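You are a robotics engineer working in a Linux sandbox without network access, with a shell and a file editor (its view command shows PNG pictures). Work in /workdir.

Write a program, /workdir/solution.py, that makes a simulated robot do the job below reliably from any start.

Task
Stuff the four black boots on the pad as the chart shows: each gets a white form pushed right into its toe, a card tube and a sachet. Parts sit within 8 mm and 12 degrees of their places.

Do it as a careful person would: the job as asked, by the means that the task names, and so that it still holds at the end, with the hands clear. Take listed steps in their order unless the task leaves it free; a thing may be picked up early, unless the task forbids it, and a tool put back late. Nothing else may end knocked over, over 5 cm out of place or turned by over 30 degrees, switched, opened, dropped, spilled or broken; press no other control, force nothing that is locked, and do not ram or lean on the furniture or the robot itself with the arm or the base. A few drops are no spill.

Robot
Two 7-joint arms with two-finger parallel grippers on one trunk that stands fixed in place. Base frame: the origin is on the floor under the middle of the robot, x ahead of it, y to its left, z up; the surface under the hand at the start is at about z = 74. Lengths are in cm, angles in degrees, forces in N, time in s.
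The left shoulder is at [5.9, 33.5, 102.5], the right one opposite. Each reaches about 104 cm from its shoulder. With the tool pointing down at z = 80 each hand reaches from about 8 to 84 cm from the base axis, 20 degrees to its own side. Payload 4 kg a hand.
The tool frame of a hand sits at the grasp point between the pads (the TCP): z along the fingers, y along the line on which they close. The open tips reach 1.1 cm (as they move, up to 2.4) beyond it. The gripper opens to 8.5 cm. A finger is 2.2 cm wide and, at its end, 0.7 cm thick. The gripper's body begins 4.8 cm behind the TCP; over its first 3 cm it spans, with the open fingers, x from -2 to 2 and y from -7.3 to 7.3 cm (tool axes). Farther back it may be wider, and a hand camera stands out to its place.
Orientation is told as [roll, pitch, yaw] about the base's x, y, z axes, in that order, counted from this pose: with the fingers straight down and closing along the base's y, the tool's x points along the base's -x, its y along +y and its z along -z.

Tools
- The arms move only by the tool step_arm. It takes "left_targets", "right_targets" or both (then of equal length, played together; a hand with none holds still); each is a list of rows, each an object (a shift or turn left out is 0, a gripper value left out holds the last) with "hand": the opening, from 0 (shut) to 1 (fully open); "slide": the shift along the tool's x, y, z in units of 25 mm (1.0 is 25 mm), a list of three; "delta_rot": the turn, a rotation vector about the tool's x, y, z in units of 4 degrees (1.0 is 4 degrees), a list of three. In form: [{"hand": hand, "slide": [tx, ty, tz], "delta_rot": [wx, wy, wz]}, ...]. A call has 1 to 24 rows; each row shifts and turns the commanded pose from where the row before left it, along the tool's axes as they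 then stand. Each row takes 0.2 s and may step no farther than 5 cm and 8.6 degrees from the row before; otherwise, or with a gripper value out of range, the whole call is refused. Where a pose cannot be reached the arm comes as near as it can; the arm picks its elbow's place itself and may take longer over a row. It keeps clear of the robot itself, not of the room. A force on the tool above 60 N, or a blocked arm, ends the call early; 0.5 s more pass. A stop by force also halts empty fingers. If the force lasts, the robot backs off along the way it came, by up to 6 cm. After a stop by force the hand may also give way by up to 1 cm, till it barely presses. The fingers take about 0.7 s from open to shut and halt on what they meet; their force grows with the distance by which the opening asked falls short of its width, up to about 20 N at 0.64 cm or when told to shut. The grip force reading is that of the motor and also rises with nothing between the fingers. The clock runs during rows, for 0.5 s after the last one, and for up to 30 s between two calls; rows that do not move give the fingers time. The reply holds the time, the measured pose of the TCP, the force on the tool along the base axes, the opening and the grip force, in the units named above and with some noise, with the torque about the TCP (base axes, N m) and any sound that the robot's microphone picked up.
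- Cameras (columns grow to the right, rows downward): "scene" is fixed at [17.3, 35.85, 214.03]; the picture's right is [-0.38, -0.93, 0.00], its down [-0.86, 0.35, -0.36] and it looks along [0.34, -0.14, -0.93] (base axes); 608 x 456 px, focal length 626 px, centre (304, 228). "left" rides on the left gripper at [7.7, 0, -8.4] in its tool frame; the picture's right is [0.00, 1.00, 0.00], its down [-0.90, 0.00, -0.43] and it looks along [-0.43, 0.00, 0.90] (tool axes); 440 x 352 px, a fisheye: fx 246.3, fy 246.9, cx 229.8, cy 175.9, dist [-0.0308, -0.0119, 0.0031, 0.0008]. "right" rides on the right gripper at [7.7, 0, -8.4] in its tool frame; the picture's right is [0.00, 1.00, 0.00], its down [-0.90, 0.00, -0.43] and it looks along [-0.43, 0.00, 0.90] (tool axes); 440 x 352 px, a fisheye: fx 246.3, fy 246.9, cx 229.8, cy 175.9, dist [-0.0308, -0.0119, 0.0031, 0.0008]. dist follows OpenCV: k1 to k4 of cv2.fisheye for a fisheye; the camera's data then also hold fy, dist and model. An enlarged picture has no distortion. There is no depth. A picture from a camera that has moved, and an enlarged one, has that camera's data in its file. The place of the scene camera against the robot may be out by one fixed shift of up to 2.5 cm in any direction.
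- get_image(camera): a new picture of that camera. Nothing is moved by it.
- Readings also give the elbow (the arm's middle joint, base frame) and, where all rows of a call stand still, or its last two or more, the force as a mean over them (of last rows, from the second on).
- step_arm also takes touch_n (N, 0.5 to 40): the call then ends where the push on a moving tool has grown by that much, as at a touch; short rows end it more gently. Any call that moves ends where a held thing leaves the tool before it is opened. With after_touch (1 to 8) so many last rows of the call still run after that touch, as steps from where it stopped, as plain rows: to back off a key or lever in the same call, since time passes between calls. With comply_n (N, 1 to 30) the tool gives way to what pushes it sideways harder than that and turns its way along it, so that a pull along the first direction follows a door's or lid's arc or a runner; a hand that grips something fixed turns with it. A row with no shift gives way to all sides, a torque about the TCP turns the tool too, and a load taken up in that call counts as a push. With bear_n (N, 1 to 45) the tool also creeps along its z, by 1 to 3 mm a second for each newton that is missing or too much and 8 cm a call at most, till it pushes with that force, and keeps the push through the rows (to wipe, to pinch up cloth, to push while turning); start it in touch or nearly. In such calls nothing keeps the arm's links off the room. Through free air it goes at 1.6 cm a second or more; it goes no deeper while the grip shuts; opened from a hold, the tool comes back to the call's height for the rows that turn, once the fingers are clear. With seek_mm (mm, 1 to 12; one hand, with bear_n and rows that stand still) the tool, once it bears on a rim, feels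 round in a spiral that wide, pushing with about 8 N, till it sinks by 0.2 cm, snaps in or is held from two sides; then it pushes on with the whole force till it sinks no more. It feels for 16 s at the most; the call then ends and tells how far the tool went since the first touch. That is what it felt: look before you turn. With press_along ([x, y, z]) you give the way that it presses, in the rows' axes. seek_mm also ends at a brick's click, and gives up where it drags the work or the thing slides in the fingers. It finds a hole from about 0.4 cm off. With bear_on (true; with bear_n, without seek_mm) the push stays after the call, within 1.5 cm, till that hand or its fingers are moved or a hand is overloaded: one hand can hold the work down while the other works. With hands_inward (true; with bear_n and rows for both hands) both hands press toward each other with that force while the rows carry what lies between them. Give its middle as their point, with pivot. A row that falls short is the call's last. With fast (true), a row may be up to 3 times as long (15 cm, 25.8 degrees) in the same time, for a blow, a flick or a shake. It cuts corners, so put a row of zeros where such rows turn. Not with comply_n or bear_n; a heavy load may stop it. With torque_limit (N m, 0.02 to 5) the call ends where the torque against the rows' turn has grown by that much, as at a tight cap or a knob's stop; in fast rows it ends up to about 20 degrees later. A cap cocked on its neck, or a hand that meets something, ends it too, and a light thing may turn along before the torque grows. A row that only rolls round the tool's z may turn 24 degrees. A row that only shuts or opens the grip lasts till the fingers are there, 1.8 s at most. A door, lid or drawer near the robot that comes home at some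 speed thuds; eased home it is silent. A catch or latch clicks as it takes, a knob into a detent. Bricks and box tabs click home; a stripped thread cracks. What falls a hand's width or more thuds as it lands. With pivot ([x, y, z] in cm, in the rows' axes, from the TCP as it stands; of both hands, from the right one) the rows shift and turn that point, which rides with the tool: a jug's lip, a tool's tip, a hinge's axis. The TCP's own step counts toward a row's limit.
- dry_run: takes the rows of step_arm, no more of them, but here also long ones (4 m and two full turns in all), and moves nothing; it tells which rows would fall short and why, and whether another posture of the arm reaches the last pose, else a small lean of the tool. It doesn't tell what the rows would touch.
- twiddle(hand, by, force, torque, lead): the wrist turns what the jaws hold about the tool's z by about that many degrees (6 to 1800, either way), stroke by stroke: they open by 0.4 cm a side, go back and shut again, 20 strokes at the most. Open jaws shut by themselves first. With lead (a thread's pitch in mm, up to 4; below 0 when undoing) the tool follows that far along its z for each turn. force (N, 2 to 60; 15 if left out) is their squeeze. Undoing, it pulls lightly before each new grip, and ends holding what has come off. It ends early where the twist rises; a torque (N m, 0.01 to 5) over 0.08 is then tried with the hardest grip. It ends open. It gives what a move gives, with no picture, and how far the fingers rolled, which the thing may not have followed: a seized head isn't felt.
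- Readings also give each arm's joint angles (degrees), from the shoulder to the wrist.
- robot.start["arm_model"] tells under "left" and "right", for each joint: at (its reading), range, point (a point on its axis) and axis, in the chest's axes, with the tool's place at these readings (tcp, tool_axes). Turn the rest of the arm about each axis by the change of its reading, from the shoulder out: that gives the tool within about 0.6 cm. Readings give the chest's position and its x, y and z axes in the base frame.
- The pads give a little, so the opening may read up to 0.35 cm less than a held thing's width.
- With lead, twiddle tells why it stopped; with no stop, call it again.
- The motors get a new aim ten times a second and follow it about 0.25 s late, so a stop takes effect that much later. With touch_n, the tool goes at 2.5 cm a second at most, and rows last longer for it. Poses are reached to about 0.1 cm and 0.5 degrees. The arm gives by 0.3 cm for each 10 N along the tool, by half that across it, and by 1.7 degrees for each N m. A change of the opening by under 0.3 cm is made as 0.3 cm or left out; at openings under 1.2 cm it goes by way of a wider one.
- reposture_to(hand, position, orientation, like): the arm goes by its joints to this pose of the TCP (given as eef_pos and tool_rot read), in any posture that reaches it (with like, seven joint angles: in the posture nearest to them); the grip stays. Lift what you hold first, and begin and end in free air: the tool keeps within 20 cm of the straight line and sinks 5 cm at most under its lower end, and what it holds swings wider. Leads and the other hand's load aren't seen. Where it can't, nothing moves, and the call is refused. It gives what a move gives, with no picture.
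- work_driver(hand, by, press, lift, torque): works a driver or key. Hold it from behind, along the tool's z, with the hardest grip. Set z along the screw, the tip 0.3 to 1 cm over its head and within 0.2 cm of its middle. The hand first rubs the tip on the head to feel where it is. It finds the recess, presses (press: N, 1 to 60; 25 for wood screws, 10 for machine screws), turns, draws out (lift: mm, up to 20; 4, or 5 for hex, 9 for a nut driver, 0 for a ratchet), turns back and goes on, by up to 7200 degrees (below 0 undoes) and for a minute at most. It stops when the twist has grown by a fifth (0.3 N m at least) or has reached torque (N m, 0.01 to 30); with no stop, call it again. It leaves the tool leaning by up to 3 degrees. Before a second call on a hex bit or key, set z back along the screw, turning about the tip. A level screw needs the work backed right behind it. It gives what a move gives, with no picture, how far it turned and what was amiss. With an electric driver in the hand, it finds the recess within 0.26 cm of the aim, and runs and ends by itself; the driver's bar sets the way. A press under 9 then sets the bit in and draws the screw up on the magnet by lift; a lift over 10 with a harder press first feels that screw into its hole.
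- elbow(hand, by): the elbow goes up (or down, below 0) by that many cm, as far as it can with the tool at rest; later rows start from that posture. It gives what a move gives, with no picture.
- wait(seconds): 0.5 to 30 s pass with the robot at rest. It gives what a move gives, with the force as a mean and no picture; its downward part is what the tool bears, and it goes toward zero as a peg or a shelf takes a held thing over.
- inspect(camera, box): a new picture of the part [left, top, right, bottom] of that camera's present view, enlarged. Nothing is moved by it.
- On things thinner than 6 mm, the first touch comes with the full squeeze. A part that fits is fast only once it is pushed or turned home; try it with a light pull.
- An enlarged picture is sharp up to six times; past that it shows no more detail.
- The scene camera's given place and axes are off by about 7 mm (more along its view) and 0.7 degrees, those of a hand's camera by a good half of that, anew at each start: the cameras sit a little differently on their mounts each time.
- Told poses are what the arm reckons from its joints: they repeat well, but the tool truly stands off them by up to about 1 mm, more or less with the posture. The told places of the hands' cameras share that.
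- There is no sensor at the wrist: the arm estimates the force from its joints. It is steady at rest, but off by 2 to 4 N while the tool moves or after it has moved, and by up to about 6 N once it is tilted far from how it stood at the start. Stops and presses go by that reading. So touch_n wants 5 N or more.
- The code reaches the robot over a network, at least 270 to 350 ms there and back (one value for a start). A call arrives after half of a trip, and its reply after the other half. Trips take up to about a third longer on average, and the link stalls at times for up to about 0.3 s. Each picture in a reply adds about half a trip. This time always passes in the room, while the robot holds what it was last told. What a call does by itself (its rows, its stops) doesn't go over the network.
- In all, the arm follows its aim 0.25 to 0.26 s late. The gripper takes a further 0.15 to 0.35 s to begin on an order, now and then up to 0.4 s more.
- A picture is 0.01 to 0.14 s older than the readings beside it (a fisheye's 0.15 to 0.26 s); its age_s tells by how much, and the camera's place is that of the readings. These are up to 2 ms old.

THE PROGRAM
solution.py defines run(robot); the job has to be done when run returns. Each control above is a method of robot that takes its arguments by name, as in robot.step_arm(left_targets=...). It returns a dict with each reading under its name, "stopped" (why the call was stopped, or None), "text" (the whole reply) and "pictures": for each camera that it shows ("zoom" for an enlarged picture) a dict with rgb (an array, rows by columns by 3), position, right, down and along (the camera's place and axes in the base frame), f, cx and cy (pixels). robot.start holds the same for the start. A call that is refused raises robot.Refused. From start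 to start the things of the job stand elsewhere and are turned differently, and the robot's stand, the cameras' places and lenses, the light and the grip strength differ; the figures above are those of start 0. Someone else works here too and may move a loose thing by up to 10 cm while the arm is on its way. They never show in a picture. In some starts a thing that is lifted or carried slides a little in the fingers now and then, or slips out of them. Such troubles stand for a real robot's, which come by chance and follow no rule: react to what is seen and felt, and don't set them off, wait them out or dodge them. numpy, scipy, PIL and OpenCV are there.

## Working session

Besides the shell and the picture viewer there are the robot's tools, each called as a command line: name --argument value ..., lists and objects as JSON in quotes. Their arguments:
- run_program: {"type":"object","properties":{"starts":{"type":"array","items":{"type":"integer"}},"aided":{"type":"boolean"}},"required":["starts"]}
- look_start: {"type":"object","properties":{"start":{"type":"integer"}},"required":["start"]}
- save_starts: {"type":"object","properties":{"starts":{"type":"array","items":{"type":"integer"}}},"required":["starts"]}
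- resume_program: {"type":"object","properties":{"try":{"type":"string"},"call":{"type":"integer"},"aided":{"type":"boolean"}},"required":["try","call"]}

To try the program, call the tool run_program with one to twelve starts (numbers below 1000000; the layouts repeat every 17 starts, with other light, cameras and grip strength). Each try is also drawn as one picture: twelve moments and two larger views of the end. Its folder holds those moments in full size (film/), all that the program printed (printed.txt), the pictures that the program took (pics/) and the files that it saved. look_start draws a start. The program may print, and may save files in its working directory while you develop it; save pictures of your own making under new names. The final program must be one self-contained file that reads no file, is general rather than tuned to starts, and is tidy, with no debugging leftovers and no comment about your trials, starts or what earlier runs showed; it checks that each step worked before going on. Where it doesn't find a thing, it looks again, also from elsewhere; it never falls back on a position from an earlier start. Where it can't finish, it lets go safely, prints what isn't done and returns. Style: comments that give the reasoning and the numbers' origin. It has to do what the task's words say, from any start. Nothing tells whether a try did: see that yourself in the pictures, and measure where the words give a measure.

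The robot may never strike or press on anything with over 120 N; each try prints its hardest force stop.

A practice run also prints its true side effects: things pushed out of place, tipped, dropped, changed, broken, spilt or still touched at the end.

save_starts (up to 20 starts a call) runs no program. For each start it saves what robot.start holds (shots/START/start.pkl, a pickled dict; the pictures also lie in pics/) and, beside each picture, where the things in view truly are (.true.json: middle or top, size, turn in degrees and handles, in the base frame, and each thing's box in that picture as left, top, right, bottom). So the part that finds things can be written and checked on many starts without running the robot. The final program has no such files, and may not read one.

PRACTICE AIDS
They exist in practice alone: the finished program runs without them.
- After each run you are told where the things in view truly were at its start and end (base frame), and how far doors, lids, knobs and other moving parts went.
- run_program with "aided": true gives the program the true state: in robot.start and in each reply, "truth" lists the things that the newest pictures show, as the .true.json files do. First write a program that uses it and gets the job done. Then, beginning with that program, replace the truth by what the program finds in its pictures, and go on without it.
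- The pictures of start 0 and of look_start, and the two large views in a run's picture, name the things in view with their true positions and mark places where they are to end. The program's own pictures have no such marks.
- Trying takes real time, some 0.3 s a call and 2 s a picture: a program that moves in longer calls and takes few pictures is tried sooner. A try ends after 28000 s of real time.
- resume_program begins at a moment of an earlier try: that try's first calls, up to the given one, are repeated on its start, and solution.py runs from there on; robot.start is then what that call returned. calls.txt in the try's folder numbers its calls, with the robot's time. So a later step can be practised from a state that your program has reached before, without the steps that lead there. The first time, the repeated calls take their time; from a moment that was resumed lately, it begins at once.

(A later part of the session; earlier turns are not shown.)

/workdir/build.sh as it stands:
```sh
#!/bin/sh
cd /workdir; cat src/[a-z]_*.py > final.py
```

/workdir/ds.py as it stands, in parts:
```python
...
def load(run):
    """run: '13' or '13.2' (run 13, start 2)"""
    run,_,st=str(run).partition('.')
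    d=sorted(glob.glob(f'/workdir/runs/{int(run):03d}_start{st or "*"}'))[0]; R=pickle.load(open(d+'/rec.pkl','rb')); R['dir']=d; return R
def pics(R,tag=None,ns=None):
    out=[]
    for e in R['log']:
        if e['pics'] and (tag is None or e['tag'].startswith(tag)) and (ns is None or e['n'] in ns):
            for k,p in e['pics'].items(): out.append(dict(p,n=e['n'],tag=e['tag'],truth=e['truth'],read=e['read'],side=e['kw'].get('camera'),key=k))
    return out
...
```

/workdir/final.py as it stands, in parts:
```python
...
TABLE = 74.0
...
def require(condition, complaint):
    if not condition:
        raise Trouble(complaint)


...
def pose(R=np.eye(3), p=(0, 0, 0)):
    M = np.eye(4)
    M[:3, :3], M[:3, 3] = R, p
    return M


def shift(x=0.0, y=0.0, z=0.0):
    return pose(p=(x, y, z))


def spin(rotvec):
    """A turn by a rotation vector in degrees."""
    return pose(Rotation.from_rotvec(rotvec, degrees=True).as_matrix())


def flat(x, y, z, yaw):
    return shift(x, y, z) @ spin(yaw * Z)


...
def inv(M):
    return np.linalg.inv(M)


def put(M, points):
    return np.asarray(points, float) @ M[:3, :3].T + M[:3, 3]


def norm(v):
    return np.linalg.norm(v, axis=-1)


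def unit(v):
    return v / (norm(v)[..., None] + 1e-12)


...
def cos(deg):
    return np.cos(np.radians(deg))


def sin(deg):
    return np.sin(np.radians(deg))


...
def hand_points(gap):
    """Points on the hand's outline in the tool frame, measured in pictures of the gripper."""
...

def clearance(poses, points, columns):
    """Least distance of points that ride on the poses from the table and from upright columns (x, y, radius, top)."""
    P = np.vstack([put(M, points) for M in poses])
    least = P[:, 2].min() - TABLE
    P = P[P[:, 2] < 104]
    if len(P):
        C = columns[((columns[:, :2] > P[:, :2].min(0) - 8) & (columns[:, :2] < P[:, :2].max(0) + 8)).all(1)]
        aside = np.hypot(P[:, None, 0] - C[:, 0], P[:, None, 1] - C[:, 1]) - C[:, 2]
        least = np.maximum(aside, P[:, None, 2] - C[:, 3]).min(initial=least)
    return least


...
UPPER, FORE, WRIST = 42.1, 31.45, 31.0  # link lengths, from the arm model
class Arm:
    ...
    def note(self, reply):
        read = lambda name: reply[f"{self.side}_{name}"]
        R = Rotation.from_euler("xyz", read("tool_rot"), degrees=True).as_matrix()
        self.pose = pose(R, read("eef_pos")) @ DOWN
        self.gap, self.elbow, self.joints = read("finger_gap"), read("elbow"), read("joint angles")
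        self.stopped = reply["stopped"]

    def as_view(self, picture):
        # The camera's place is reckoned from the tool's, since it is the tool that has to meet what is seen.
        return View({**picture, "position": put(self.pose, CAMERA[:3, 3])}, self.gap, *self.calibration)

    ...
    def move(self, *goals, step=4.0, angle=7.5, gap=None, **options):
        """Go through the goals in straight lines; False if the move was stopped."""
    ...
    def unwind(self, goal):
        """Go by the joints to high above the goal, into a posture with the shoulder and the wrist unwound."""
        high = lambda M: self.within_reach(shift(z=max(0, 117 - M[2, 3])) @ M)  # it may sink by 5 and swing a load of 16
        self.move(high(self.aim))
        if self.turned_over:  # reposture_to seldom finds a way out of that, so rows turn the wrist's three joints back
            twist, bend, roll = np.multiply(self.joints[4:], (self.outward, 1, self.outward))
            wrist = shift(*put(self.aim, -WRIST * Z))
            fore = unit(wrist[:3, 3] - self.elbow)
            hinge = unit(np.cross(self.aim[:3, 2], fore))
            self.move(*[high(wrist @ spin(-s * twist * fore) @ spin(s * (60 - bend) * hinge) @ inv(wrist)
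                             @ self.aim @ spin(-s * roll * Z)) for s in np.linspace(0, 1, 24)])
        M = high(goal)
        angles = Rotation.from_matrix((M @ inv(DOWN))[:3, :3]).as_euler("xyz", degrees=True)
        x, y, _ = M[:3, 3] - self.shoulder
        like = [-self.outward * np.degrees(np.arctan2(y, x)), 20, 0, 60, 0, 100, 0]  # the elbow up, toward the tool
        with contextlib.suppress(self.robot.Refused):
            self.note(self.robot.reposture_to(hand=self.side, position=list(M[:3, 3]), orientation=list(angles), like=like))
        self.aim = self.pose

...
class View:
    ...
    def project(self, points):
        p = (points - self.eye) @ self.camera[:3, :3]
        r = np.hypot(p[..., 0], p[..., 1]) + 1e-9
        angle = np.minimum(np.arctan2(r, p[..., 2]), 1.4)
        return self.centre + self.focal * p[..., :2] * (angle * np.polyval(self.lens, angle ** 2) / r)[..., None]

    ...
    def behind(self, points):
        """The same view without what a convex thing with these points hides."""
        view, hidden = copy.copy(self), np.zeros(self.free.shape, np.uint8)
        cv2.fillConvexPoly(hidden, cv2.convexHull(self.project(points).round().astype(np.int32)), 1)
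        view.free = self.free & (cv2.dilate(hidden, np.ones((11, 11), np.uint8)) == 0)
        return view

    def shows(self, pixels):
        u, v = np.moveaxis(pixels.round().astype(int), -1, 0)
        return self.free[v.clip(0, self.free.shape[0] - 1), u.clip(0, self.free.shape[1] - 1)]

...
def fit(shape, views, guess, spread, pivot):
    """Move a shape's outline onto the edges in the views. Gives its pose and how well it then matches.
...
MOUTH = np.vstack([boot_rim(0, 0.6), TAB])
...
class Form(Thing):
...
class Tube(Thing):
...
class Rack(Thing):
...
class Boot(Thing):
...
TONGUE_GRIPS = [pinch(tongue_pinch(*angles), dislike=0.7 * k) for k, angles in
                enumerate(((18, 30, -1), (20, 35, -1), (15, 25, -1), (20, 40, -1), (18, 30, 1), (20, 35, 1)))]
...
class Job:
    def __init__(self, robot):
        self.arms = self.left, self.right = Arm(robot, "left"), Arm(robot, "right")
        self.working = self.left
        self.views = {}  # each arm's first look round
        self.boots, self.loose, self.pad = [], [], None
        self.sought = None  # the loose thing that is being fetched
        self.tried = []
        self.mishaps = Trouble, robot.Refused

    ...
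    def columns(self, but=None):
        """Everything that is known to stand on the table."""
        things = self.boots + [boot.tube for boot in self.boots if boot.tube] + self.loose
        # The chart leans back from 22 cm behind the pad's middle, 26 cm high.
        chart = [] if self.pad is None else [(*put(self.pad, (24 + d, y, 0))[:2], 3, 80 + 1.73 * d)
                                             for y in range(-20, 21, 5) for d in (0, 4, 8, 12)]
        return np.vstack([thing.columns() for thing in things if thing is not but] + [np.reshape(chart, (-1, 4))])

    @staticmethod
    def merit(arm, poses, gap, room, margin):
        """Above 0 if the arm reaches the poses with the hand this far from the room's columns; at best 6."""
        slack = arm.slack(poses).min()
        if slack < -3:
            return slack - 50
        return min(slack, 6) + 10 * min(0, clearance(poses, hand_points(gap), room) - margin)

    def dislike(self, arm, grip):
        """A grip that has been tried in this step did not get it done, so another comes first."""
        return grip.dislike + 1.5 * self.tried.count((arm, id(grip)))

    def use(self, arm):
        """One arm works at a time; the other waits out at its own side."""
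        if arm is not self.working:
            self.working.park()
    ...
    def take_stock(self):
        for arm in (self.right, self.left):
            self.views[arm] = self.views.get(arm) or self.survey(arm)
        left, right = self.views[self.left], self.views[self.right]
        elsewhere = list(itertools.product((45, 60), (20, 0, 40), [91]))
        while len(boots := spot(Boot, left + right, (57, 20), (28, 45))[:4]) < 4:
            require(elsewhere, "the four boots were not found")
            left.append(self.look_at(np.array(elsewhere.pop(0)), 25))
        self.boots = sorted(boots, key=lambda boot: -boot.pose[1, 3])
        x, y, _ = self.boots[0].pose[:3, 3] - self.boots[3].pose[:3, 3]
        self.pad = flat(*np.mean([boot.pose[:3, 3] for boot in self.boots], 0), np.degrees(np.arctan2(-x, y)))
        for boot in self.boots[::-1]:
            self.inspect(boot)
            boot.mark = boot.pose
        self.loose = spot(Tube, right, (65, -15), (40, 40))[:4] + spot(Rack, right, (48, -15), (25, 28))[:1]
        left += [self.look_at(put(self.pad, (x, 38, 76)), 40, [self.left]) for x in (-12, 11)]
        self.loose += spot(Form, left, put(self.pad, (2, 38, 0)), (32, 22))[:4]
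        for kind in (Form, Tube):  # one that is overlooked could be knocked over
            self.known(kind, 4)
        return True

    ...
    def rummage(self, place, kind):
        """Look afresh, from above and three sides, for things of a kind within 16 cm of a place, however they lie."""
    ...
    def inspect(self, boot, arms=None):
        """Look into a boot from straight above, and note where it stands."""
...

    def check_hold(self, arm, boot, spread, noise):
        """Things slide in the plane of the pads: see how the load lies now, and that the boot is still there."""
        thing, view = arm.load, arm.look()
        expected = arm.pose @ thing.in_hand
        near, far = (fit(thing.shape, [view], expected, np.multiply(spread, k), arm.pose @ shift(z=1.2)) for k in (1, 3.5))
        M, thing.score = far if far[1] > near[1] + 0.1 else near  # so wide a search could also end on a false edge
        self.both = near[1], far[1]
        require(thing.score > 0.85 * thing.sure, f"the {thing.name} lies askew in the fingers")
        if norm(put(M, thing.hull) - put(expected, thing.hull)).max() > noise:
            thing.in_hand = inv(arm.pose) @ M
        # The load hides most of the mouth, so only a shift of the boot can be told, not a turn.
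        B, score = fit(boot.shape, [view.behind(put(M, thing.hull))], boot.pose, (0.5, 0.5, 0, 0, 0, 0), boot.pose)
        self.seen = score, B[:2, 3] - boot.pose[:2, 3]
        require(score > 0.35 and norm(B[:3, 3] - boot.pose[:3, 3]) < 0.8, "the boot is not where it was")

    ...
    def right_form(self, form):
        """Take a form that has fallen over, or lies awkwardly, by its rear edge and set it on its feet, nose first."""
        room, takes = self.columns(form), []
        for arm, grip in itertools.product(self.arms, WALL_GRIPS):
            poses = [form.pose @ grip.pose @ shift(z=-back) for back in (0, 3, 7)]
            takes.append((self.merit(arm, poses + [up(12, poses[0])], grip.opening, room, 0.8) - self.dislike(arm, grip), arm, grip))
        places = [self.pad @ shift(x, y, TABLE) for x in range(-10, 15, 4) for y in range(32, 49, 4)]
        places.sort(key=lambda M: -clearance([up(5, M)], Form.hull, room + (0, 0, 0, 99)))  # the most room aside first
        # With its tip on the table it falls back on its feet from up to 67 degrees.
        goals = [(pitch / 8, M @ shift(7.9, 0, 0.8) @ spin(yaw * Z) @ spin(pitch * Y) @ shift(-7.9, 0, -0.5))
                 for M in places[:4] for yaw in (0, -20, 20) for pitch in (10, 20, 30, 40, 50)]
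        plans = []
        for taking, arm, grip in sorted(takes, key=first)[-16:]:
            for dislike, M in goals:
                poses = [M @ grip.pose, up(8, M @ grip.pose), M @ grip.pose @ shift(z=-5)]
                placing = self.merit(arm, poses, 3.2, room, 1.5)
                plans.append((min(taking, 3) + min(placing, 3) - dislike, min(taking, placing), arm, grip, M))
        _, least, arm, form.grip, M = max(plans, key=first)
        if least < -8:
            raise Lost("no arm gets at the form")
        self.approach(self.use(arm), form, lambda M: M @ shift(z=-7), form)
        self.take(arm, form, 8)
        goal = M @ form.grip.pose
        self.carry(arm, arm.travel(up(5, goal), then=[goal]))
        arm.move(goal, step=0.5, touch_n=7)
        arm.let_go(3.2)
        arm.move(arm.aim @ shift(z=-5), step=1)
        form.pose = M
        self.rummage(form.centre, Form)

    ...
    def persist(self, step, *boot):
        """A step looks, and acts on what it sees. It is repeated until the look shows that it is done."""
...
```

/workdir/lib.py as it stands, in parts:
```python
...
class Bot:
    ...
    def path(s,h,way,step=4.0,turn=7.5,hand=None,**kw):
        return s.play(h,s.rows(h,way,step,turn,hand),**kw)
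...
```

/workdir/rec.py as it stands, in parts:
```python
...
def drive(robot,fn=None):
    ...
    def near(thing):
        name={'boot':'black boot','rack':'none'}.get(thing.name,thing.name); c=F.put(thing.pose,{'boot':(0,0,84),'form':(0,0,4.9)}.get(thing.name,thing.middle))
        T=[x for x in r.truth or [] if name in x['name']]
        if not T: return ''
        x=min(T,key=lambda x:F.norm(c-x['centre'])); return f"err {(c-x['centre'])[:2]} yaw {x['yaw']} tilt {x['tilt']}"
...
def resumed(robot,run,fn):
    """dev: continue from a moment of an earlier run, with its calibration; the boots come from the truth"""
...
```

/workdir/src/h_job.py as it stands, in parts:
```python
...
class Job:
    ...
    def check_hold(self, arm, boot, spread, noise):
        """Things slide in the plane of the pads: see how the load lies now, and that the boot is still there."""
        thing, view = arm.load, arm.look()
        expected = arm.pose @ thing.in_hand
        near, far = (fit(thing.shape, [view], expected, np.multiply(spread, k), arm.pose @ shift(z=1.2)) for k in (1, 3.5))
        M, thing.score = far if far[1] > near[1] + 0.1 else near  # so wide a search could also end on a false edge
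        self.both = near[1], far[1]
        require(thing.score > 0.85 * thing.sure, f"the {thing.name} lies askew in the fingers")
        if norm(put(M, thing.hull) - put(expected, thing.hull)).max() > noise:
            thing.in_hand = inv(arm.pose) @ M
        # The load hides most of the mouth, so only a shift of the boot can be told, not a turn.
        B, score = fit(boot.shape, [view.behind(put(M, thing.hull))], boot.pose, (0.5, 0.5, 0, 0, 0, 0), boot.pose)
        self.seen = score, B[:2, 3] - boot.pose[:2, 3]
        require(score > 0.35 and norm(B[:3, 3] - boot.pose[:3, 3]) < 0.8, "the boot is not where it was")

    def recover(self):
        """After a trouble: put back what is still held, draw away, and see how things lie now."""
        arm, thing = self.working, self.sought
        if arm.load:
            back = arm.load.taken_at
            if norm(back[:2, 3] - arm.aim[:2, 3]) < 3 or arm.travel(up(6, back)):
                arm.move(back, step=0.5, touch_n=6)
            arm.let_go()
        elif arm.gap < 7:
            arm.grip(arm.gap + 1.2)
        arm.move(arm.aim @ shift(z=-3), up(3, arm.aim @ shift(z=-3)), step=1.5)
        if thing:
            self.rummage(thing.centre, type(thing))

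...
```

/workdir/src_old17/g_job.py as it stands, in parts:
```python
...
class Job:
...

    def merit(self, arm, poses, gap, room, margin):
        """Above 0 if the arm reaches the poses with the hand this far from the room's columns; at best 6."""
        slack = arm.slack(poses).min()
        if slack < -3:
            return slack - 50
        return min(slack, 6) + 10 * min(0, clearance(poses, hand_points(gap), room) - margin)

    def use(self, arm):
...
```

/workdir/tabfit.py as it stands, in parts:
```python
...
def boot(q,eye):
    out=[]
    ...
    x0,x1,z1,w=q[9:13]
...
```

View /workdir/v/a.png

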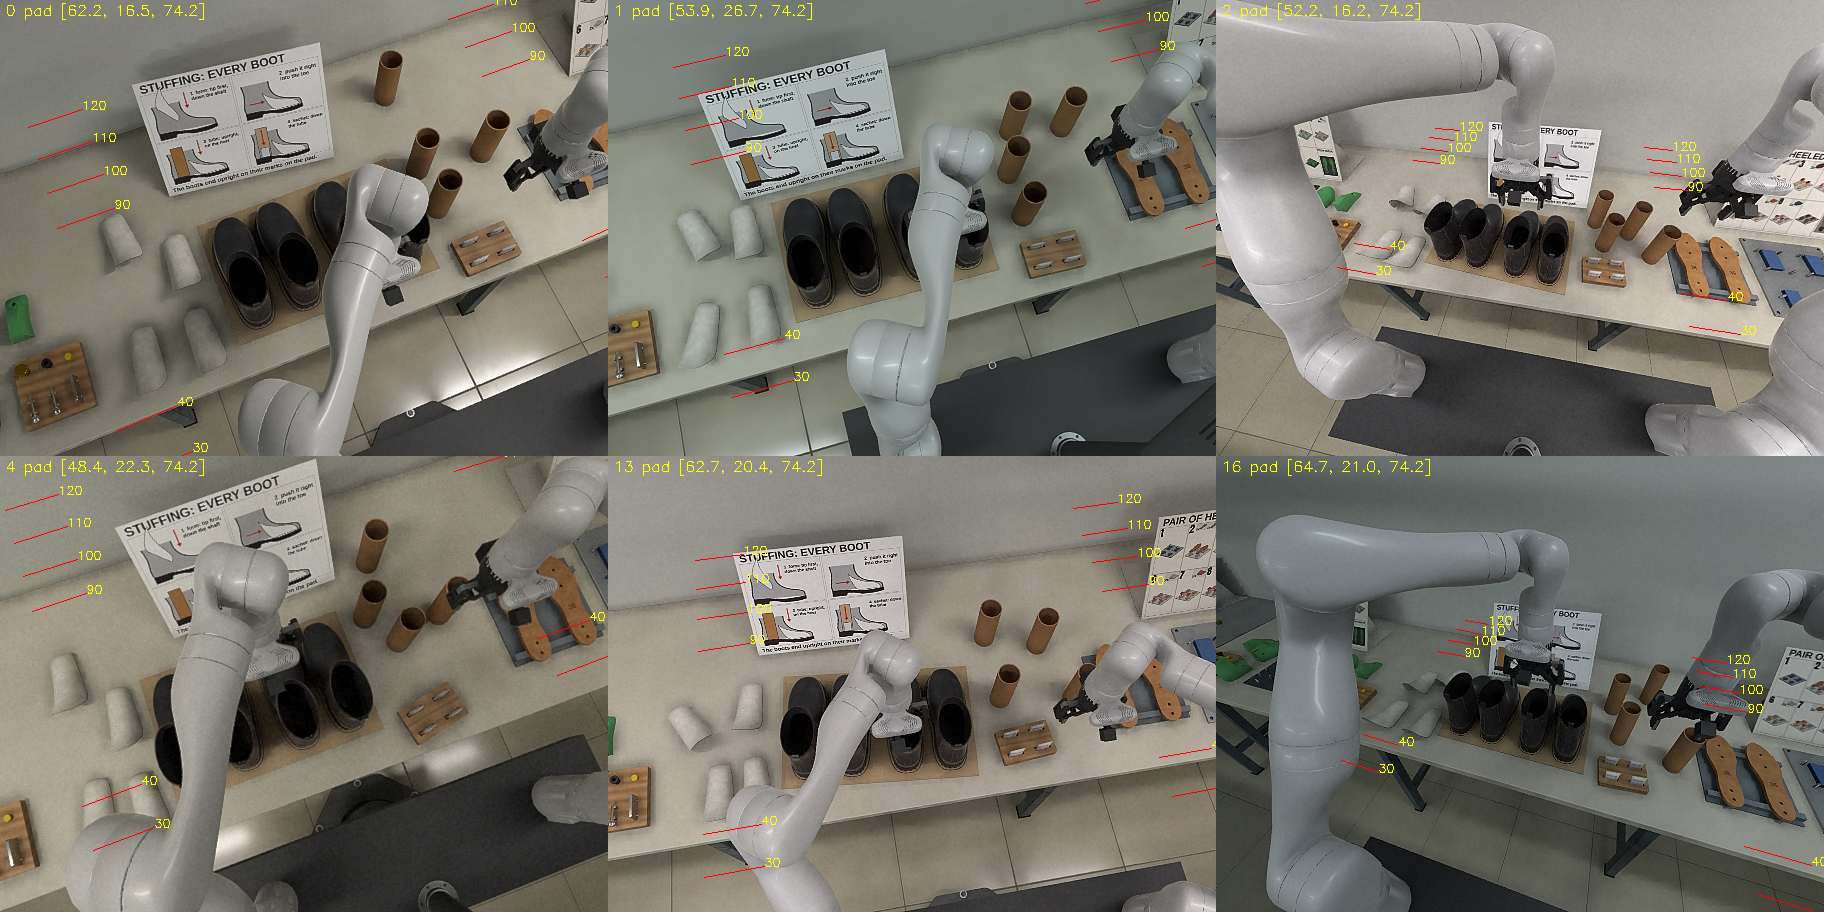

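```bash
cd /workdir; sed -n 150,170p src/d_view.py; sed -n 216,232p src/d_view.py; python - <<'E'
p='/workdir/src/b_arm.py'; s=open(p).read()
a=s.index('        if self.turned_over:  # reposture_to'); b=s.index('        M = high(goal)')
s=s[:a]+'''        if self.turned_over:
            # reposture_to seldom finds a way out of that, so rows turn the wrist's three joints back. The tool
            # swings out ahead in this, so the wrist is first drawn in, away from the wall.
            self.move(shift(*((38, self.shoulder[1]) - put(self.aim, -WRIST * Z)[:2])) @ self.aim)
            twist, bend, roll = np.multiply(self.joints[4:], (self.outward, 1, self.outward))
            wrist = shift(*put(self.aim, -WRIST * Z))
            fore = unit(wrist[:3, 3] - self.elbow)
            hinge = unit(np.cross(self.aim[:3, 2], fore))
            if self.turned_over and wrist[0, 3] < 42:
                self.move(*[high(wrist @ spin(-s * twist * fore) @ spin(s * (60 - bend) * hinge) @ inv(wrist)
                                 @ self.aim @ spin(-s * roll * Z)) for s in np.linspace(0, 1, 24)])
'''+s[b:]
open(p,'w').write(s)
p='/workdir/src/h_job.py'; s=open(p).read()
s=s.replace('''    @staticmethod
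    def merit(arm, poses, gap, room, margin):
        """Above 0 if the arm reaches the poses with the hand this far from the room's columns; at best 6."""
        slack = arm.slack(poses).min()
        if slack < -3:
            return slack - 50
        return min(slack, 6) + 10 * min(0, clearance(poses, hand_points(gap), room) - margin)
''','''    def merit(self, arm, poses, gap, room, margin):
        """Above 0 if the arm reaches the poses with the hand this far from the room's columns; at best 6."""
        slack = arm.slack(poses).min()
        if slack < -3:
            return slack - 50
        return min(slack, 6) + 10 * min(0, clearance(poses, hand_points(gap), room, self.wall) - margin)
''')
s=s.replace("self.boots, self.loose, self.pad = [], [], None\n","self.boots, self.loose, self.pad = [], [], None\n        self.wall = 90  # the x of the wall behind the table, until the pad tells more\n")
s=s.replace("        for boot in self.boots[::-1]:\n            self.inspect(boot)","        self.wall = self.pad[0, 3] + 44  # it stands 45 to 48 cm behind the pad's middle\n        for boot in self.boots[::-1]:\n            self.inspect(boot)")
s=s.replace("room + (0, 0, 0, 99)))","room + (0, 0, 0, 99), self.wall))")
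open(p,'w').write(s)
p='/workdir/src/a_base.py'; s=open(p).read()
s=s.replace('''def clearance(poses, points, columns):
    """Least distance of points that ride on the poses from the table and from upright columns (x, y, radius, top)."""
    P = np.vstack([put(M, points) for M in poses])
    least = P[:, 2].min() - TABLE
''','''def clearance(poses, points, columns, wall):
    """Least distance of points that ride on the poses from the table, the wall and columns (x, y, radius, top)."""
    P = np.vstack([put(M, points) for M in poses])
    least = min(P[:, 2].min() - TABLE, wall - P[:, 0].max())
''')
open(p,'w').write(s)
E
./build.sh; grep -n "clearance(" final.py | cut -c1-150; grep -h "\] hold" runs/042*/log.txt runs/034*/log.txt runs/033*/log.txt | sed 's/.*hold \([0-9.]*\).*\(\[ *-\?[0-9.]* .*\]\) gap \([0-9.]*\).*boot (np.float64(\([0-9.]\{4\}\).*/\3 \4/' | awk '{k=($1>3)?"tube":"form"; a[k]=a[k]" "$2} END{for(k in a) print k, a[k]}' | while read k r; do echo $k $(echo $r | tr ' ' '\n' | sort -n | head -25); done
```

```text
    for (k, A), view, block in itertools.product(enumerate(attitudes), views, range(blocks.max() + 1)):
        spots = grid[blocks == block]
        edges = carried(A, seen_as(shape, shift(*spots.mean(0)) @ A, view))
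        edges = edges[edges[:, 3].any(1) & (norm(edges[:, 2]) > 0.25)]
        edges = edges[::1 + len(edges) // 45]
        if len(edges):
            a, b = (view.project(spots[:, None] + edges[:, 0] + sign * edges[:, 2]) for sign in (1, -1))
            shown, a, b = view.shows(a) & view.shows(b), view.sample(a), view.sample(b)
            agrees = colour(a) - colour(b) if colour else np.clip(dot(a - b, edges[:, 3]) / 4, -1, 1)
            worth = 0.03 + unit(view.eye - spots - edges[:, 0].mean(0))[:, 2] ** 8  # from above, less is hidden
            total[k, blocks == block] += worth * (shown * agrees).mean(1)
            count[k, blocks == block] += worth * shown.mean(1)
    scores = total / (count + 0.06)  # a glimpse counts for less than a full view
    found, best = [], scores.max(0)
    while best.max() > 0.1 and len(found) < 12:
        i = best.argmax()
        found.append((best[i], shift(*grid[i]) @ attitudes[scores[:, i].argmax()]))
        best[norm(grid - grid[i]) < 4] = 0
    return found


def match(shape, views, M):
    """How well the pictures bear out the shape at this pose, from 0 to 1."""
    scores = []
    for view in views:
        edges = carried(M, seen_as(shape, M, view))
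        if len(edges):
            across, pixels, weight = find_edges(view, edges, 2.5)
            at = view.project(edges[:, 0])
            scores += list((np.minimum(2 * weight, 1) * np.exp(-dot(at - pixels, across) ** 2 / 2))[view.shows(at)])
    return sum(scores) / max(len(scores), 16)


def pad_edges():
    """The edges of the open hand's pads as its own camera sees them, in the tool frame."""
    face, tip = 4.26, tip_reach(OPEN)
    inner, outer, root = face + 0.11, face + 0.635, tip - 3.74  # the light plate behind the dark rubber
    edges = np.vstack([segment((1.1, inner, tip - 0.3), (1.1, inner, root), Y, LIGHTER, 8),
151:def clearance(poses, points, columns):
1069:        return min(slack, 6) + 10 * min(0, clearance(poses, hand_points(gap), room, self.wall) - margin)
1360:        places.sort(key=lambda M: -clearance([up(5, M)], Form.hull, room + (0, 0, 0, 99), self.wall))  # the most room aside first
form 0.39 0.43 0.47 0.47 0.48 0.48 0.48 0.49 0.49 0.51 0.52 0.52 0.52 0.52 0.52 0.52 0.52 0.53 0.53 0.54 0.54 0.54 0.55 0.55 0.56
tube 0.70 0.70 0.71 0.73 0.75 0.75 0.76 0.77 0.77 0.77 0.78 0.78 0.79 0.79 0.80 0.80 0.80 0.81 0.82 0.82 0.83 0.83 0.83 0.84 0.84
```

```bash
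cd /workdir; python - <<'E'
p='/workdir/src/b_arm.py'; s=open(p).read()
old=s[s.index('def clearance'):s.index('    P = P[P[:, 2] < 104]')]
s=s.replace(old,'''def clearance(poses, points, columns, wall):
    """Least distance of points that ride on the poses from the table, the wall and columns (x, y, radius, top)."""
    P = np.vstack([put(M, points) for M in poses])
    least = min(P[:, 2].min() - TABLE, wall - P[:, 0].max())
''')
open(p,'w').write(s)
E
./build.sh; cat > t55.py <<'E'
import ds,glob,numpy as np,sys
from final import *
np.set_printoptions(suppress=True,precision=2,linewidth=200)
class A(Arm):
    def __init__(s,side,cal): s.side=side; s.calibration=cal
rng=np.random.default_rng(0); out=[]
for run in ['42.51','42.52','42.53','42.54','42.64','34.38','34.46','33.12']:
    R=ds.load(run)
    for p in ds.pics(R):
        if not p['tag'].endswith('check_hold'): continue
        a=A(p['side'],R['cal'][p['side']]); a.note(p['read']); v=a.as_view(p)
        name='form' if 'form' in p['tag'] else 'tube'
        T=[t for t in p['truth'] if name in t['name'] and t['centre'][2]>95]
        if not T: continue
        t=T[0]; c=np.array(t['centre'])
        if name=='tube': hull=Tube.hull+c-(0,0,8)
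        else: hull=put(a.pose@inv(TONGUE_GRIPS[0].pose),Form.hull)
        bs=[b for b in R['start']['truth'] if 'black boot' in b['name']]; b=min(bs,key=lambda b:abs(b['centre'][1]-c[1])); B=flat(*b['centre'][:2],0,b['yaw'])
        w=v.behind(hull); n=w.shows(w.project(put(B,MOUTH[:,0]))).sum()
        f=lambda B:(lambda r:(r[1],norm(r[0][:3,3]-B[:3,3])))(fit(Boot.shape,[w],B,(0.5,0.5,0,0,0,0),B))
        good=f(B); bad=[]
        for _ in range(5):
            d=rng.uniform(2,7); an=rng.uniform(0,360); s,m=f(shift(d*cos(an),d*sin(an))@B); bad.append(s if m<0.8 else 0)
        print(run,p['n'],name,'n',n,'good %.2f %.2f'%good,'bad',np.array(bad))
E
python t55.py
```

```text
42.51 83 form n 13 good 0.70 0.16 bad [0.18 0.33 0.34 0.   0.  ]
42.51 114 form n 10 good 0.61 0.24 bad [0.   0.   0.54 0.45 0.16]
42.51 145 form n 11 good 0.58 0.12 bad [0.21 0.   0.   0.   0.22]
42.51 176 form n 12 good 0.70 0.13 bad [0.15 0.   0.22 0.   0.13]
42.51 244 tube n 37 good 0.89 0.19 bad [0.35 0.37 0.35 0.35 0.31]
42.51 270 tube n 36 good 0.85 0.10 bad [0.3  0.   0.4  0.33 0.  ]
42.51 301 tube n 16 good 0.80 0.20 bad [0.31 0.12 0.   0.   0.  ]
42.51 369 tube n 0 good 0.00 0.00 bad [0.39 0.36 0.14 0.77 0.06]
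42.51 407 tube n 0 good 0.00 0.00 bad [0.07 0.   0.   0.44 0.  ]
42.51 451 tube n 0 good 0.00 0.00 bad [0.   0.   0.21 0.   0.  ]
42.51 495 tube n 0 good 0.00 0.00 bad [0.09 0.03 0.   0.   0.  ]
42.51 530 tube n 0 good 0.00 0.00 bad [0.   0.   0.   0.12 0.08]
42.52 81 form n 12 good 0.61 0.25 bad [0.28 0.18 0.28 0.   0.26]
42.52 112 form n 11 good 0.60 0.25 bad [0.27 0.32 0.3  0.29 0.  ]
42.52 171 form n 11 good 0.50 0.43 bad [0.   0.   0.43 0.4  0.67]
42.52 233 form n 11 good 0.61 0.20 bad [0.   0.   0.   0.   0.32]
42.52 263 tube n 39 good 0.85 0.22 bad [0.   0.3  0.   0.   0.27]
42.52 324 tube n 42 good 0.72 0.12 bad [0.29 0.43 0.46 0.   0.33]
42.52 346 tube n 35 good 0.75 0.40 bad [0.3  0.38 0.37 0.36 0.38]
42.52 371 tube n 39 good 0.75 0.20 bad [0.   0.25 0.28 0.   0.29]
42.53 86 form n 12 good 0.62 0.18 bad [0.   0.11 0.   0.   0.  ]
42.53 117 form n 11 good 0.65 0.30 bad [0.   0.   0.   0.   0.33]
42.53 148 form n 11 good 0.53 0.17 bad [0.52 0.19 0.   0.5  0.  ]
42.53 179 form n 11 good 0.59 0.22 bad [0.37 0.27 0.   0.   0.28]
42.53 211 tube n 43 good 0.87 0.18 bad [0.31 0.3  0.   0.34 0.32]
42.53 233 tube n 35 good 0.79 0.14 bad [0.35 0.42 0.   0.   0.35]
42.53 258 tube n 39 good 0.91 0.20 bad [0.2  0.37 0.   0.   0.  ]
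42.53 279 tube n 39 good 0.95 0.33 bad [0.29 0.   0.43 0.27 0.44]
42.54 96 form n 11 good 0.64 0.14 bad [0.32 0.15 0.   0.43 0.  ]
42.54 127 form n 10 good 0.63 0.30 bad [0.29 0.16 0.3  0.15 0.  ]
42.54 158 form n 10 good 0.54 0.16 bad [0.19 0.34 0.45 0.   0.  ]
42.54 189 form n 11 good 0.58 0.13 bad [0.   0.09 0.41 0.   0.  ]
42.54 219 tube n 38 good 0.91 0.22 bad [0.   0.17 0.15 0.23 0.26]
42.54 241 tube n 34 good 0.78 0.18 bad [0.24 0.   0.24 0.   0.  ]
42.54 266 tube n 39 good 0.93 0.26 bad [0.32 0.   0.   0.   0.  ]
42.54 287 tube n 40 good 0.91 0.24 bad [0.34 0.17 0.31 0.21 0.  ]
42.64 85 form n 12 good 0.60 0.20 bad [0.23 0.18 0.29 0.   0.  ]
42.64 116 form n 10 good 0.64 0.25 bad [0.33 0.18 0.   0.2  0.29]
42.64 147 form n 12 good 0.65 0.10 bad [0.29 0.5  0.3  0.   0.  ]
42.64 178 form n 13 good 0.69 0.26 bad [0.   0.25 0.   0.52 0.38]
42.64 209 tube n 45 good 0.89 0.66 bad [0.   0.41 0.41 0.   0.22]
42.64 232 tube n 27 good 0.74 0.13 bad [0.   0.32 0.39 0.35 0.  ]
42.64 258 tube n 43 good 0.93 0.33 bad [0.29 0.33 0.43 0.47 0.  ]
42.64 280 tube n 38 good 0.89 0.25 bad [0.   0.   0.   0.   0.31]
34.38 81 form n 14 good 0.72 0.13 bad [0.   0.2  0.49 0.23 0.  ]
34.38 112 form n 10 good 0.42 0.60 bad [0.25 0.15 0.   0.11 0.  ]
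34.38 248 form n 21 good 0.61 0.17 bad [0.27 0.   0.   0.35 0.34]
34.38 279 form n 10 good 0.49 0.33 bad [0.36 0.59 0.24 0.   0.26]
34.38 309 tube n 40 good 0.96 0.36 bad [0.25 0.   0.   0.28 0.18]
34.38 330 tube n 41 good 0.86 0.34 bad [0.22 0.   0.21 0.28 0.35]
34.38 352 tube n 43 good 0.86 0.07 bad [0.   0.   0.   0.   0.32]
34.46 85 form n 20 good 0.73 0.16 bad [0.15 0.31 0.21 0.37 0.  ]
34.46 116 form n 20 good 0.79 0.26 bad [0.25 0.   0.   0.31 0.19]
34.46 147 form n 22 good 0.77 0.11 bad [0.29 0.   0.   0.24 0.  ]
34.46 178 form n 14 good 0.70 0.36 bad [0.   0.41 0.46 0.23 0.23]
34.46 210 tube n 43 good 0.93 0.18 bad [0.   0.24 0.   0.16 0.13]
34.46 232 tube n 42 good 0.95 0.18 bad [0.24 0.3  0.   0.37 0.  ]
34.46 258 tube n 41 good 0.90 0.20 bad [0.35 0.24 0.37 0.   0.25]
34.46 279 tube n 40 good 0.88 0.38 bad [0.15 0.   0.   0.3  0.29]
33.12 79 form n 20 good 0.67 0.08 bad [0.   0.   0.3  0.3  0.43]
33.12 110 form n 20 good 0.84 0.26 bad [0.   0.22 0.   0.   0.32]
33.12 173 form n 10 good 0.59 0.01 bad [0.04 0.22 0.03 0.   0.29]
33.12 426 tube n 44 good 0.87 0.12 bad [0.39 0.26 0.   0.   0.  ]
33.12 450 tube n 43 good 0.89 0.13 bad [0.21 0.27 0.36 0.23 0.35]
33.12 474 tube n 39 good 0.91 0.07 bad [0.   0.2  0.21 0.   0.  ]
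33.12 682 tube n 13 good 0.76 0.09 bad [0.   0.42 0.   0.29 0.  ]
```

```bash
cd /workdir; python - <<'E'
p='/workdir/src/h_job.py'; s=open(p).read()
a=s.index('        # The load hides most of the mouth'); b=s.index('    def recover')
s=s[:a]+'''        # The load hides much of the mouth, so only a shift of the boot can be told; held steeply, a tube hides it all.
        view = view.behind(put(M, thing.hull))
        shown = min(1, view.shows(view.project(put(boot.pose, MOUTH[:, 0]))).sum() / 16)
        B, score = fit(boot.shape, [view], boot.pose, (0.5, 0.5, 0, 0, 0, 0), boot.pose)
        self.seen = score, B[:2, 3] - boot.pose[:2, 3]
        require(shown < 0.5 or score > 0.55 * shown and norm(B[:3, 3] - boot.pose[:3, 3]) < 0.8, "the boot is not where it was")

'''+s[b:]
open(p,'w').write(s)
E
./build.sh; cat > solution.py <<'E'
import sys; sys.path.insert(0,'/workdir')
import rec, numpy as np
def run(robot):
    import final as F
    def go(job,r):
        job.working=job.left
        job.inspect(job.boots[2],[job.left])
        for e in r.log: print(e['n'],e['name'],e['read']['left_eef_pos'],e['read']['left_tool_rot'],e['read']['left_joint angles'])
    rec.resumed(robot,'42.52',go)
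    print(open('log.txt').read()[:600])
E
```

```text
(no output)
```

resume_program --try "042_start52" --call 153 --aided true

```text
start 52: the program ran to its end; ended at 347 s after 9 calls; force stops 0; side effects: none; picture: runs/043_start52/film.png
truly, at the start (base frame, cm): marked boot pad middle [53.9, 26.7, 74.2], turned -91.0 degrees; left black boot middle [54.0, 44.9, 84.2], turned -1.0 degrees; right black boot middle [53.9, 33.7, 84.2], turned -1.0 degrees; left black boot middle [53.7, 19.7, 84.2], turned -1.0 degrees; right black boot middle [53.6, 8.5, 84.2], turned -1.0 degrees; white shoe form middle [41.8, 58.9, 78.9], turned -2.0 degrees; card tube middle [49.7, -7.9, 82.0], turned -117.0 degrees; silica gel sachet middle [35.8, -7.7, 77.1], turned -92.0 degrees; white shoe form middle [41.2, 73.1, 78.9], turned -20.0 degrees; card tube middle [70.1, -25.4, 82.0], turned -46.0 degrees; silica gel sachet middle [35.5, -14.9, 77.1], turned -92.0 degrees; white shoe form middle [62.5, 58.8, 78.9], turned 1.0 degrees; card tube middle [72.5, -12.2, 82.0], turned 126.0 degrees; silica gel sachet middle [40.7, -7.9, 77.1], turned -92.0 degrees; white shoe form middle [64.9, 69.7, 78.9], turned 19.0 degrees; card tube middle [61.4, -8.0, 82.0], turned -68.0 degrees
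truly, at the end (base frame, cm): marked boot pad middle [53.9, 26.7, 74.2], turned -91.0 degrees; left black boot middle [54.0, 44.9, 84.2], turned -1.0 degrees; right black boot middle [53.9, 33.7, 84.2], turned -1.0 degrees; left black boot middle [53.7, 19.7, 84.2], turned -1.0 degrees; right black boot middle [53.6, 8.5, 84.2], turned -1.0 degrees; card tube middle [49.7, -7.9, 82.0], turned -117.0 degrees; silica gel sachet middle [35.8, -7.7, 77.1], turned -92.0 degrees; white shoe form middle [41.2, 73.1, 78.9], turned -20.0 degrees; card tube middle [70.1, -25.4, 82.0], turned -46.0 degrees; silica gel sachet middle [35.5, -14.9, 77.1], turned -92.0 degrees; white shoe form middle [57.8, 33.6, 81.4], turned 1.0 degrees; card tube middle [72.5, -12.2, 82.0], turned 126.0 degrees; silica gel sachet middle [40.7, -7.9, 77.1], turned -92.0 degrees; white shoe form middle [65.9, 70.2, 78.9], turned 15.0 degrees; card tube middle [61.4, -8.0, 82.0], turned -68.0 degrees; silica gel sachet middle [40.5, -15.1, 77.1], turned -92.0 degrees
1 step_arm [66.24, 56.33, 117.0] [-0.1, 59.8, -80.0] [0.4, 54.3, -10.1, 26.2, -110.4, -107.8, 91.1]
2 step_arm [33.3, 59.4, 116.99] [0.0, 60.1, -79.9] [-12.0, 4.5, -12.8, 108.2, -120.7, -88.0, 65.0]
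3 step_arm [63.25, 27.2, 116.86] [31.9, 50.6, -153.7] [-18.2, 4.0, -19.4, 106.7, -34.7, 15.6, 17.5]
4 step_arm [42.62, 31.99, 116.93] [1.5, 9.3, 178.5] [-15.0, 1.0, -15.1, 83.8, -1.5, 86.1, 1.5]
5 reposture_to [41.98, 32.96, 116.93] [0.0, 0.0, -179.8] [-13.2, 7.1, -15.5, 76.5, 1.9, 96.6, -2.2]
6 dry_run [41.98, 32.96, 116.93] [0.0, 0.0, -179.8] [-13.2, 7.1, -15.5, 76.5, 1.9, 96.6, -2.2]
7 step_arm [43.2, 20.9, 99.16] [0.0, 25.7, 162.0] [-6.1, 0.1, -23.6, 123.7, -0.3, 30.5, 0.7]
8 get_image [43.2, 20.9, 99.16] [0.0, 25.7, 162.0] [-6.1, 0.1, -23.6, 123.7, -0.3, 30.5, 0.7]
cpu 0 calls 9 t 345.8
[5] reposture [-15.0, 1.0, -15.1, 83.8, -1.5, 86.1, 1.5] [-13.2, 7.1, -15.5, 76.5, 1.9, 96.6, -2.2]
[8] boot 0.73 [46.87 19.91 91.  ] -1.0 err [0.02 0.09] yaw -1.0 tilt 0
[9] JUDGE boot 0.0 0 | form - | tube - | sachet -
[9] JUDGE boot 0.0 0 | form [ 0. -0.  0.] t3 | tube - | sachet -
[9] JUDGE boot 0.0 0 | form - | tube - | sachet -
[9] JUDGE boot 0.0 0 | form - | tube - | sachet -
```

```bash
cd /workdir; cat > solution.py <<'E'
import sys; sys.path.insert(0,'/workdir')
import rec, numpy as np
def run(robot):
    import final as F
    def go(job,r):
        job.working=job.right; job.wall=job.pad[0,3]+44
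        for b in job.boots[:3]: b.tube=F.Tube(b.pose@F.HEEL)
        job.loose=[F.Rack(F.flat(46.85,-20.25,74,-89))]
        job.rummage(np.array([72,-14,0]),F.Tube)
        print(job.persist(job.tube_step,job.boots[3]))
    rec.resumed(robot,'42.51',go)
    print(open('log.txt').read()[-2500:])
E
```

```text
(no output)
```

resume_program --try "042_start51" --call 352 --aided true

```text
start 51: the program ran to its end; ended at 877 s after 51 calls; force stops 0; side effects: none; picture: runs/044_start51/film.png
truly, at the start (base frame, cm): marked boot pad middle [62.2, 16.5, 74.2], turned -90.0 degrees; left black boot middle [62.1, 34.7, 84.2], turned 0.0 degrees; right black boot middle [62.1, 23.5, 84.2], turned 0.0 degrees; left black boot middle [62.1, 9.5, 84.2], turned 0.0 degrees; right black boot middle [62.1, -1.7, 84.2], turned 0.0 degrees; white shoe form middle [50.1, 48.1, 78.9], turned 3.0 degrees; card tube middle [60.7, -14.5, 82.0], turned 77.0 degrees; silica gel sachet middle [44.3, -16.7, 77.1], turned -89.0 degrees; white shoe form middle [50.6, 61.2, 78.9], turned -5.0 degrees; card tube middle [70.3, -31.4, 82.0], turned -39.0 degrees; silica gel sachet middle [44.4, -23.9, 77.1], turned -89.0 degrees; white shoe form middle [69.2, 47.6, 78.9], turned -1.0 degrees; card tube middle [71.9, -14.5, 82.0], turned 111.0 degrees; silica gel sachet middle [49.3, -16.6, 77.1], turned -89.0 degrees; white shoe form middle [79.7, 59.1, 78.9], turned 7.0 degrees; card tube middle [94.4, -15.7, 82.0], turned 95.0 degrees
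truly, at the end (base frame, cm): marked boot pad middle [62.2, 16.5, 74.2], turned -90.0 degrees; left black boot middle [62.1, 34.7, 84.2], turned 0.0 degrees; right black boot middle [62.2, 23.6, 84.2], turned 0.0 degrees; left black boot middle [62.1, 9.5, 84.2], turned 0.0 degrees; right black boot middle [62.1, -1.7, 84.2], turned 0.0 degrees; card tube middle [54.3, -1.5, 85.7], turned -60.0 degrees; silica gel sachet middle [44.3, -16.7, 77.1], turned -89.0 degrees; card tube middle [54.1, 23.3, 85.7], turned -10.0 degrees; silica gel sachet middle [44.4, -23.9, 77.1], turned -89.0 degrees; white shoe form middle [66.1, 9.5, 81.4], turned -1.0 degrees; card tube middle [54.1, 35.0, 85.7], turned 96.0 degrees; silica gel sachet middle [49.3, -16.6, 77.1], turned -89.0 degrees; white shoe form middle [66.1, -1.7, 81.4], turned 1.0 degrees; card tube middle [54.2, 9.5, 85.7], turned 88.0 degrees; silica gel sachet middle [49.4, -23.8, 77.1], turned -89.0 degrees; sachet holder middle [46.8, -20.2, 75.1], turned -89.0 degrees
True
cpu 4 calls 51 t 875.6
[4] reposture [-39.0, 2.5, -40.8, 82.2, 1.2, 89.0, -0.8] [-12.7, 7.3, -14.7, 76.1, 1.7, 97.0, -1.5]
[11] reposture [-40.0, 16.8, 4.7, 64.6, -2.2, 88.4, 4.1] [-40.0, 16.8, 4.7, 64.6, -2.2, 88.4, 4.1]
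[19] reposture [-37.0, 17.0, 9.1, 64.4, -3.5, 88.9, 5.3] [-37.0, 17.1, 9.1, 64.2, -3.5, 88.9, 5.2]
[27] rummage [ 72 -14   0] tube[ 70.6 -12.8  76.8]0.71[-1.  0.  0.]
[30] boot 0.81 [55.31 -1.71 91.  ] 0.5 err [0.06 0.06] yaw 0.0 tilt 0
[30] tube_in 0.46 None None
[34] refit tube 0.72 [ 70.59 -12.88  76.76] 92.0 err [-0.01  0.02] yaw 92.0 tilt 90
[34] refit tube 0.72 [ 70.59 -12.88  76.76] 92.0 err [-0.01  0.02] yaw 92.0 tilt 90
[38] took tube right gap 5.5 tilt 35
[42] hold 0.61 0.61/0.63 [-6.19  0.    4.72] gap 5.5 err [-0.16 -0.11] yaw -60.0 tilt 178 boot (0.0, array([-0.,  0.]))
[50] boot 0.85 [55.27 -1.76 91.  ] 0.4 err [ 0.02 -0.  ] yaw 0.0 tilt 0
[50] tube_in 0.97 [0.17 0.26 0.05] err [-0.1 -0. ] yaw -60.0 tilt 179
[51] JUDGE boot 0.0 0 | form - | tube [ 0.   0.3 -0.1] t1 | sachet -
[51] JUDGE boot 0.1 0 | form - | tube [-0.1 -0.3 -0.1] t1 | sachet -
[51] JUDGE boot 0.0 0 | form [0.1 0.  0. ] t3 | tube [ 0.1  0.  -0.1] t2 | sachet -
[51] JUDGE boot 0.0 0 | form [0.1 0.  0. ] t3 | tube [ 0.2  0.2 -0.1] t179 | sachet -
```

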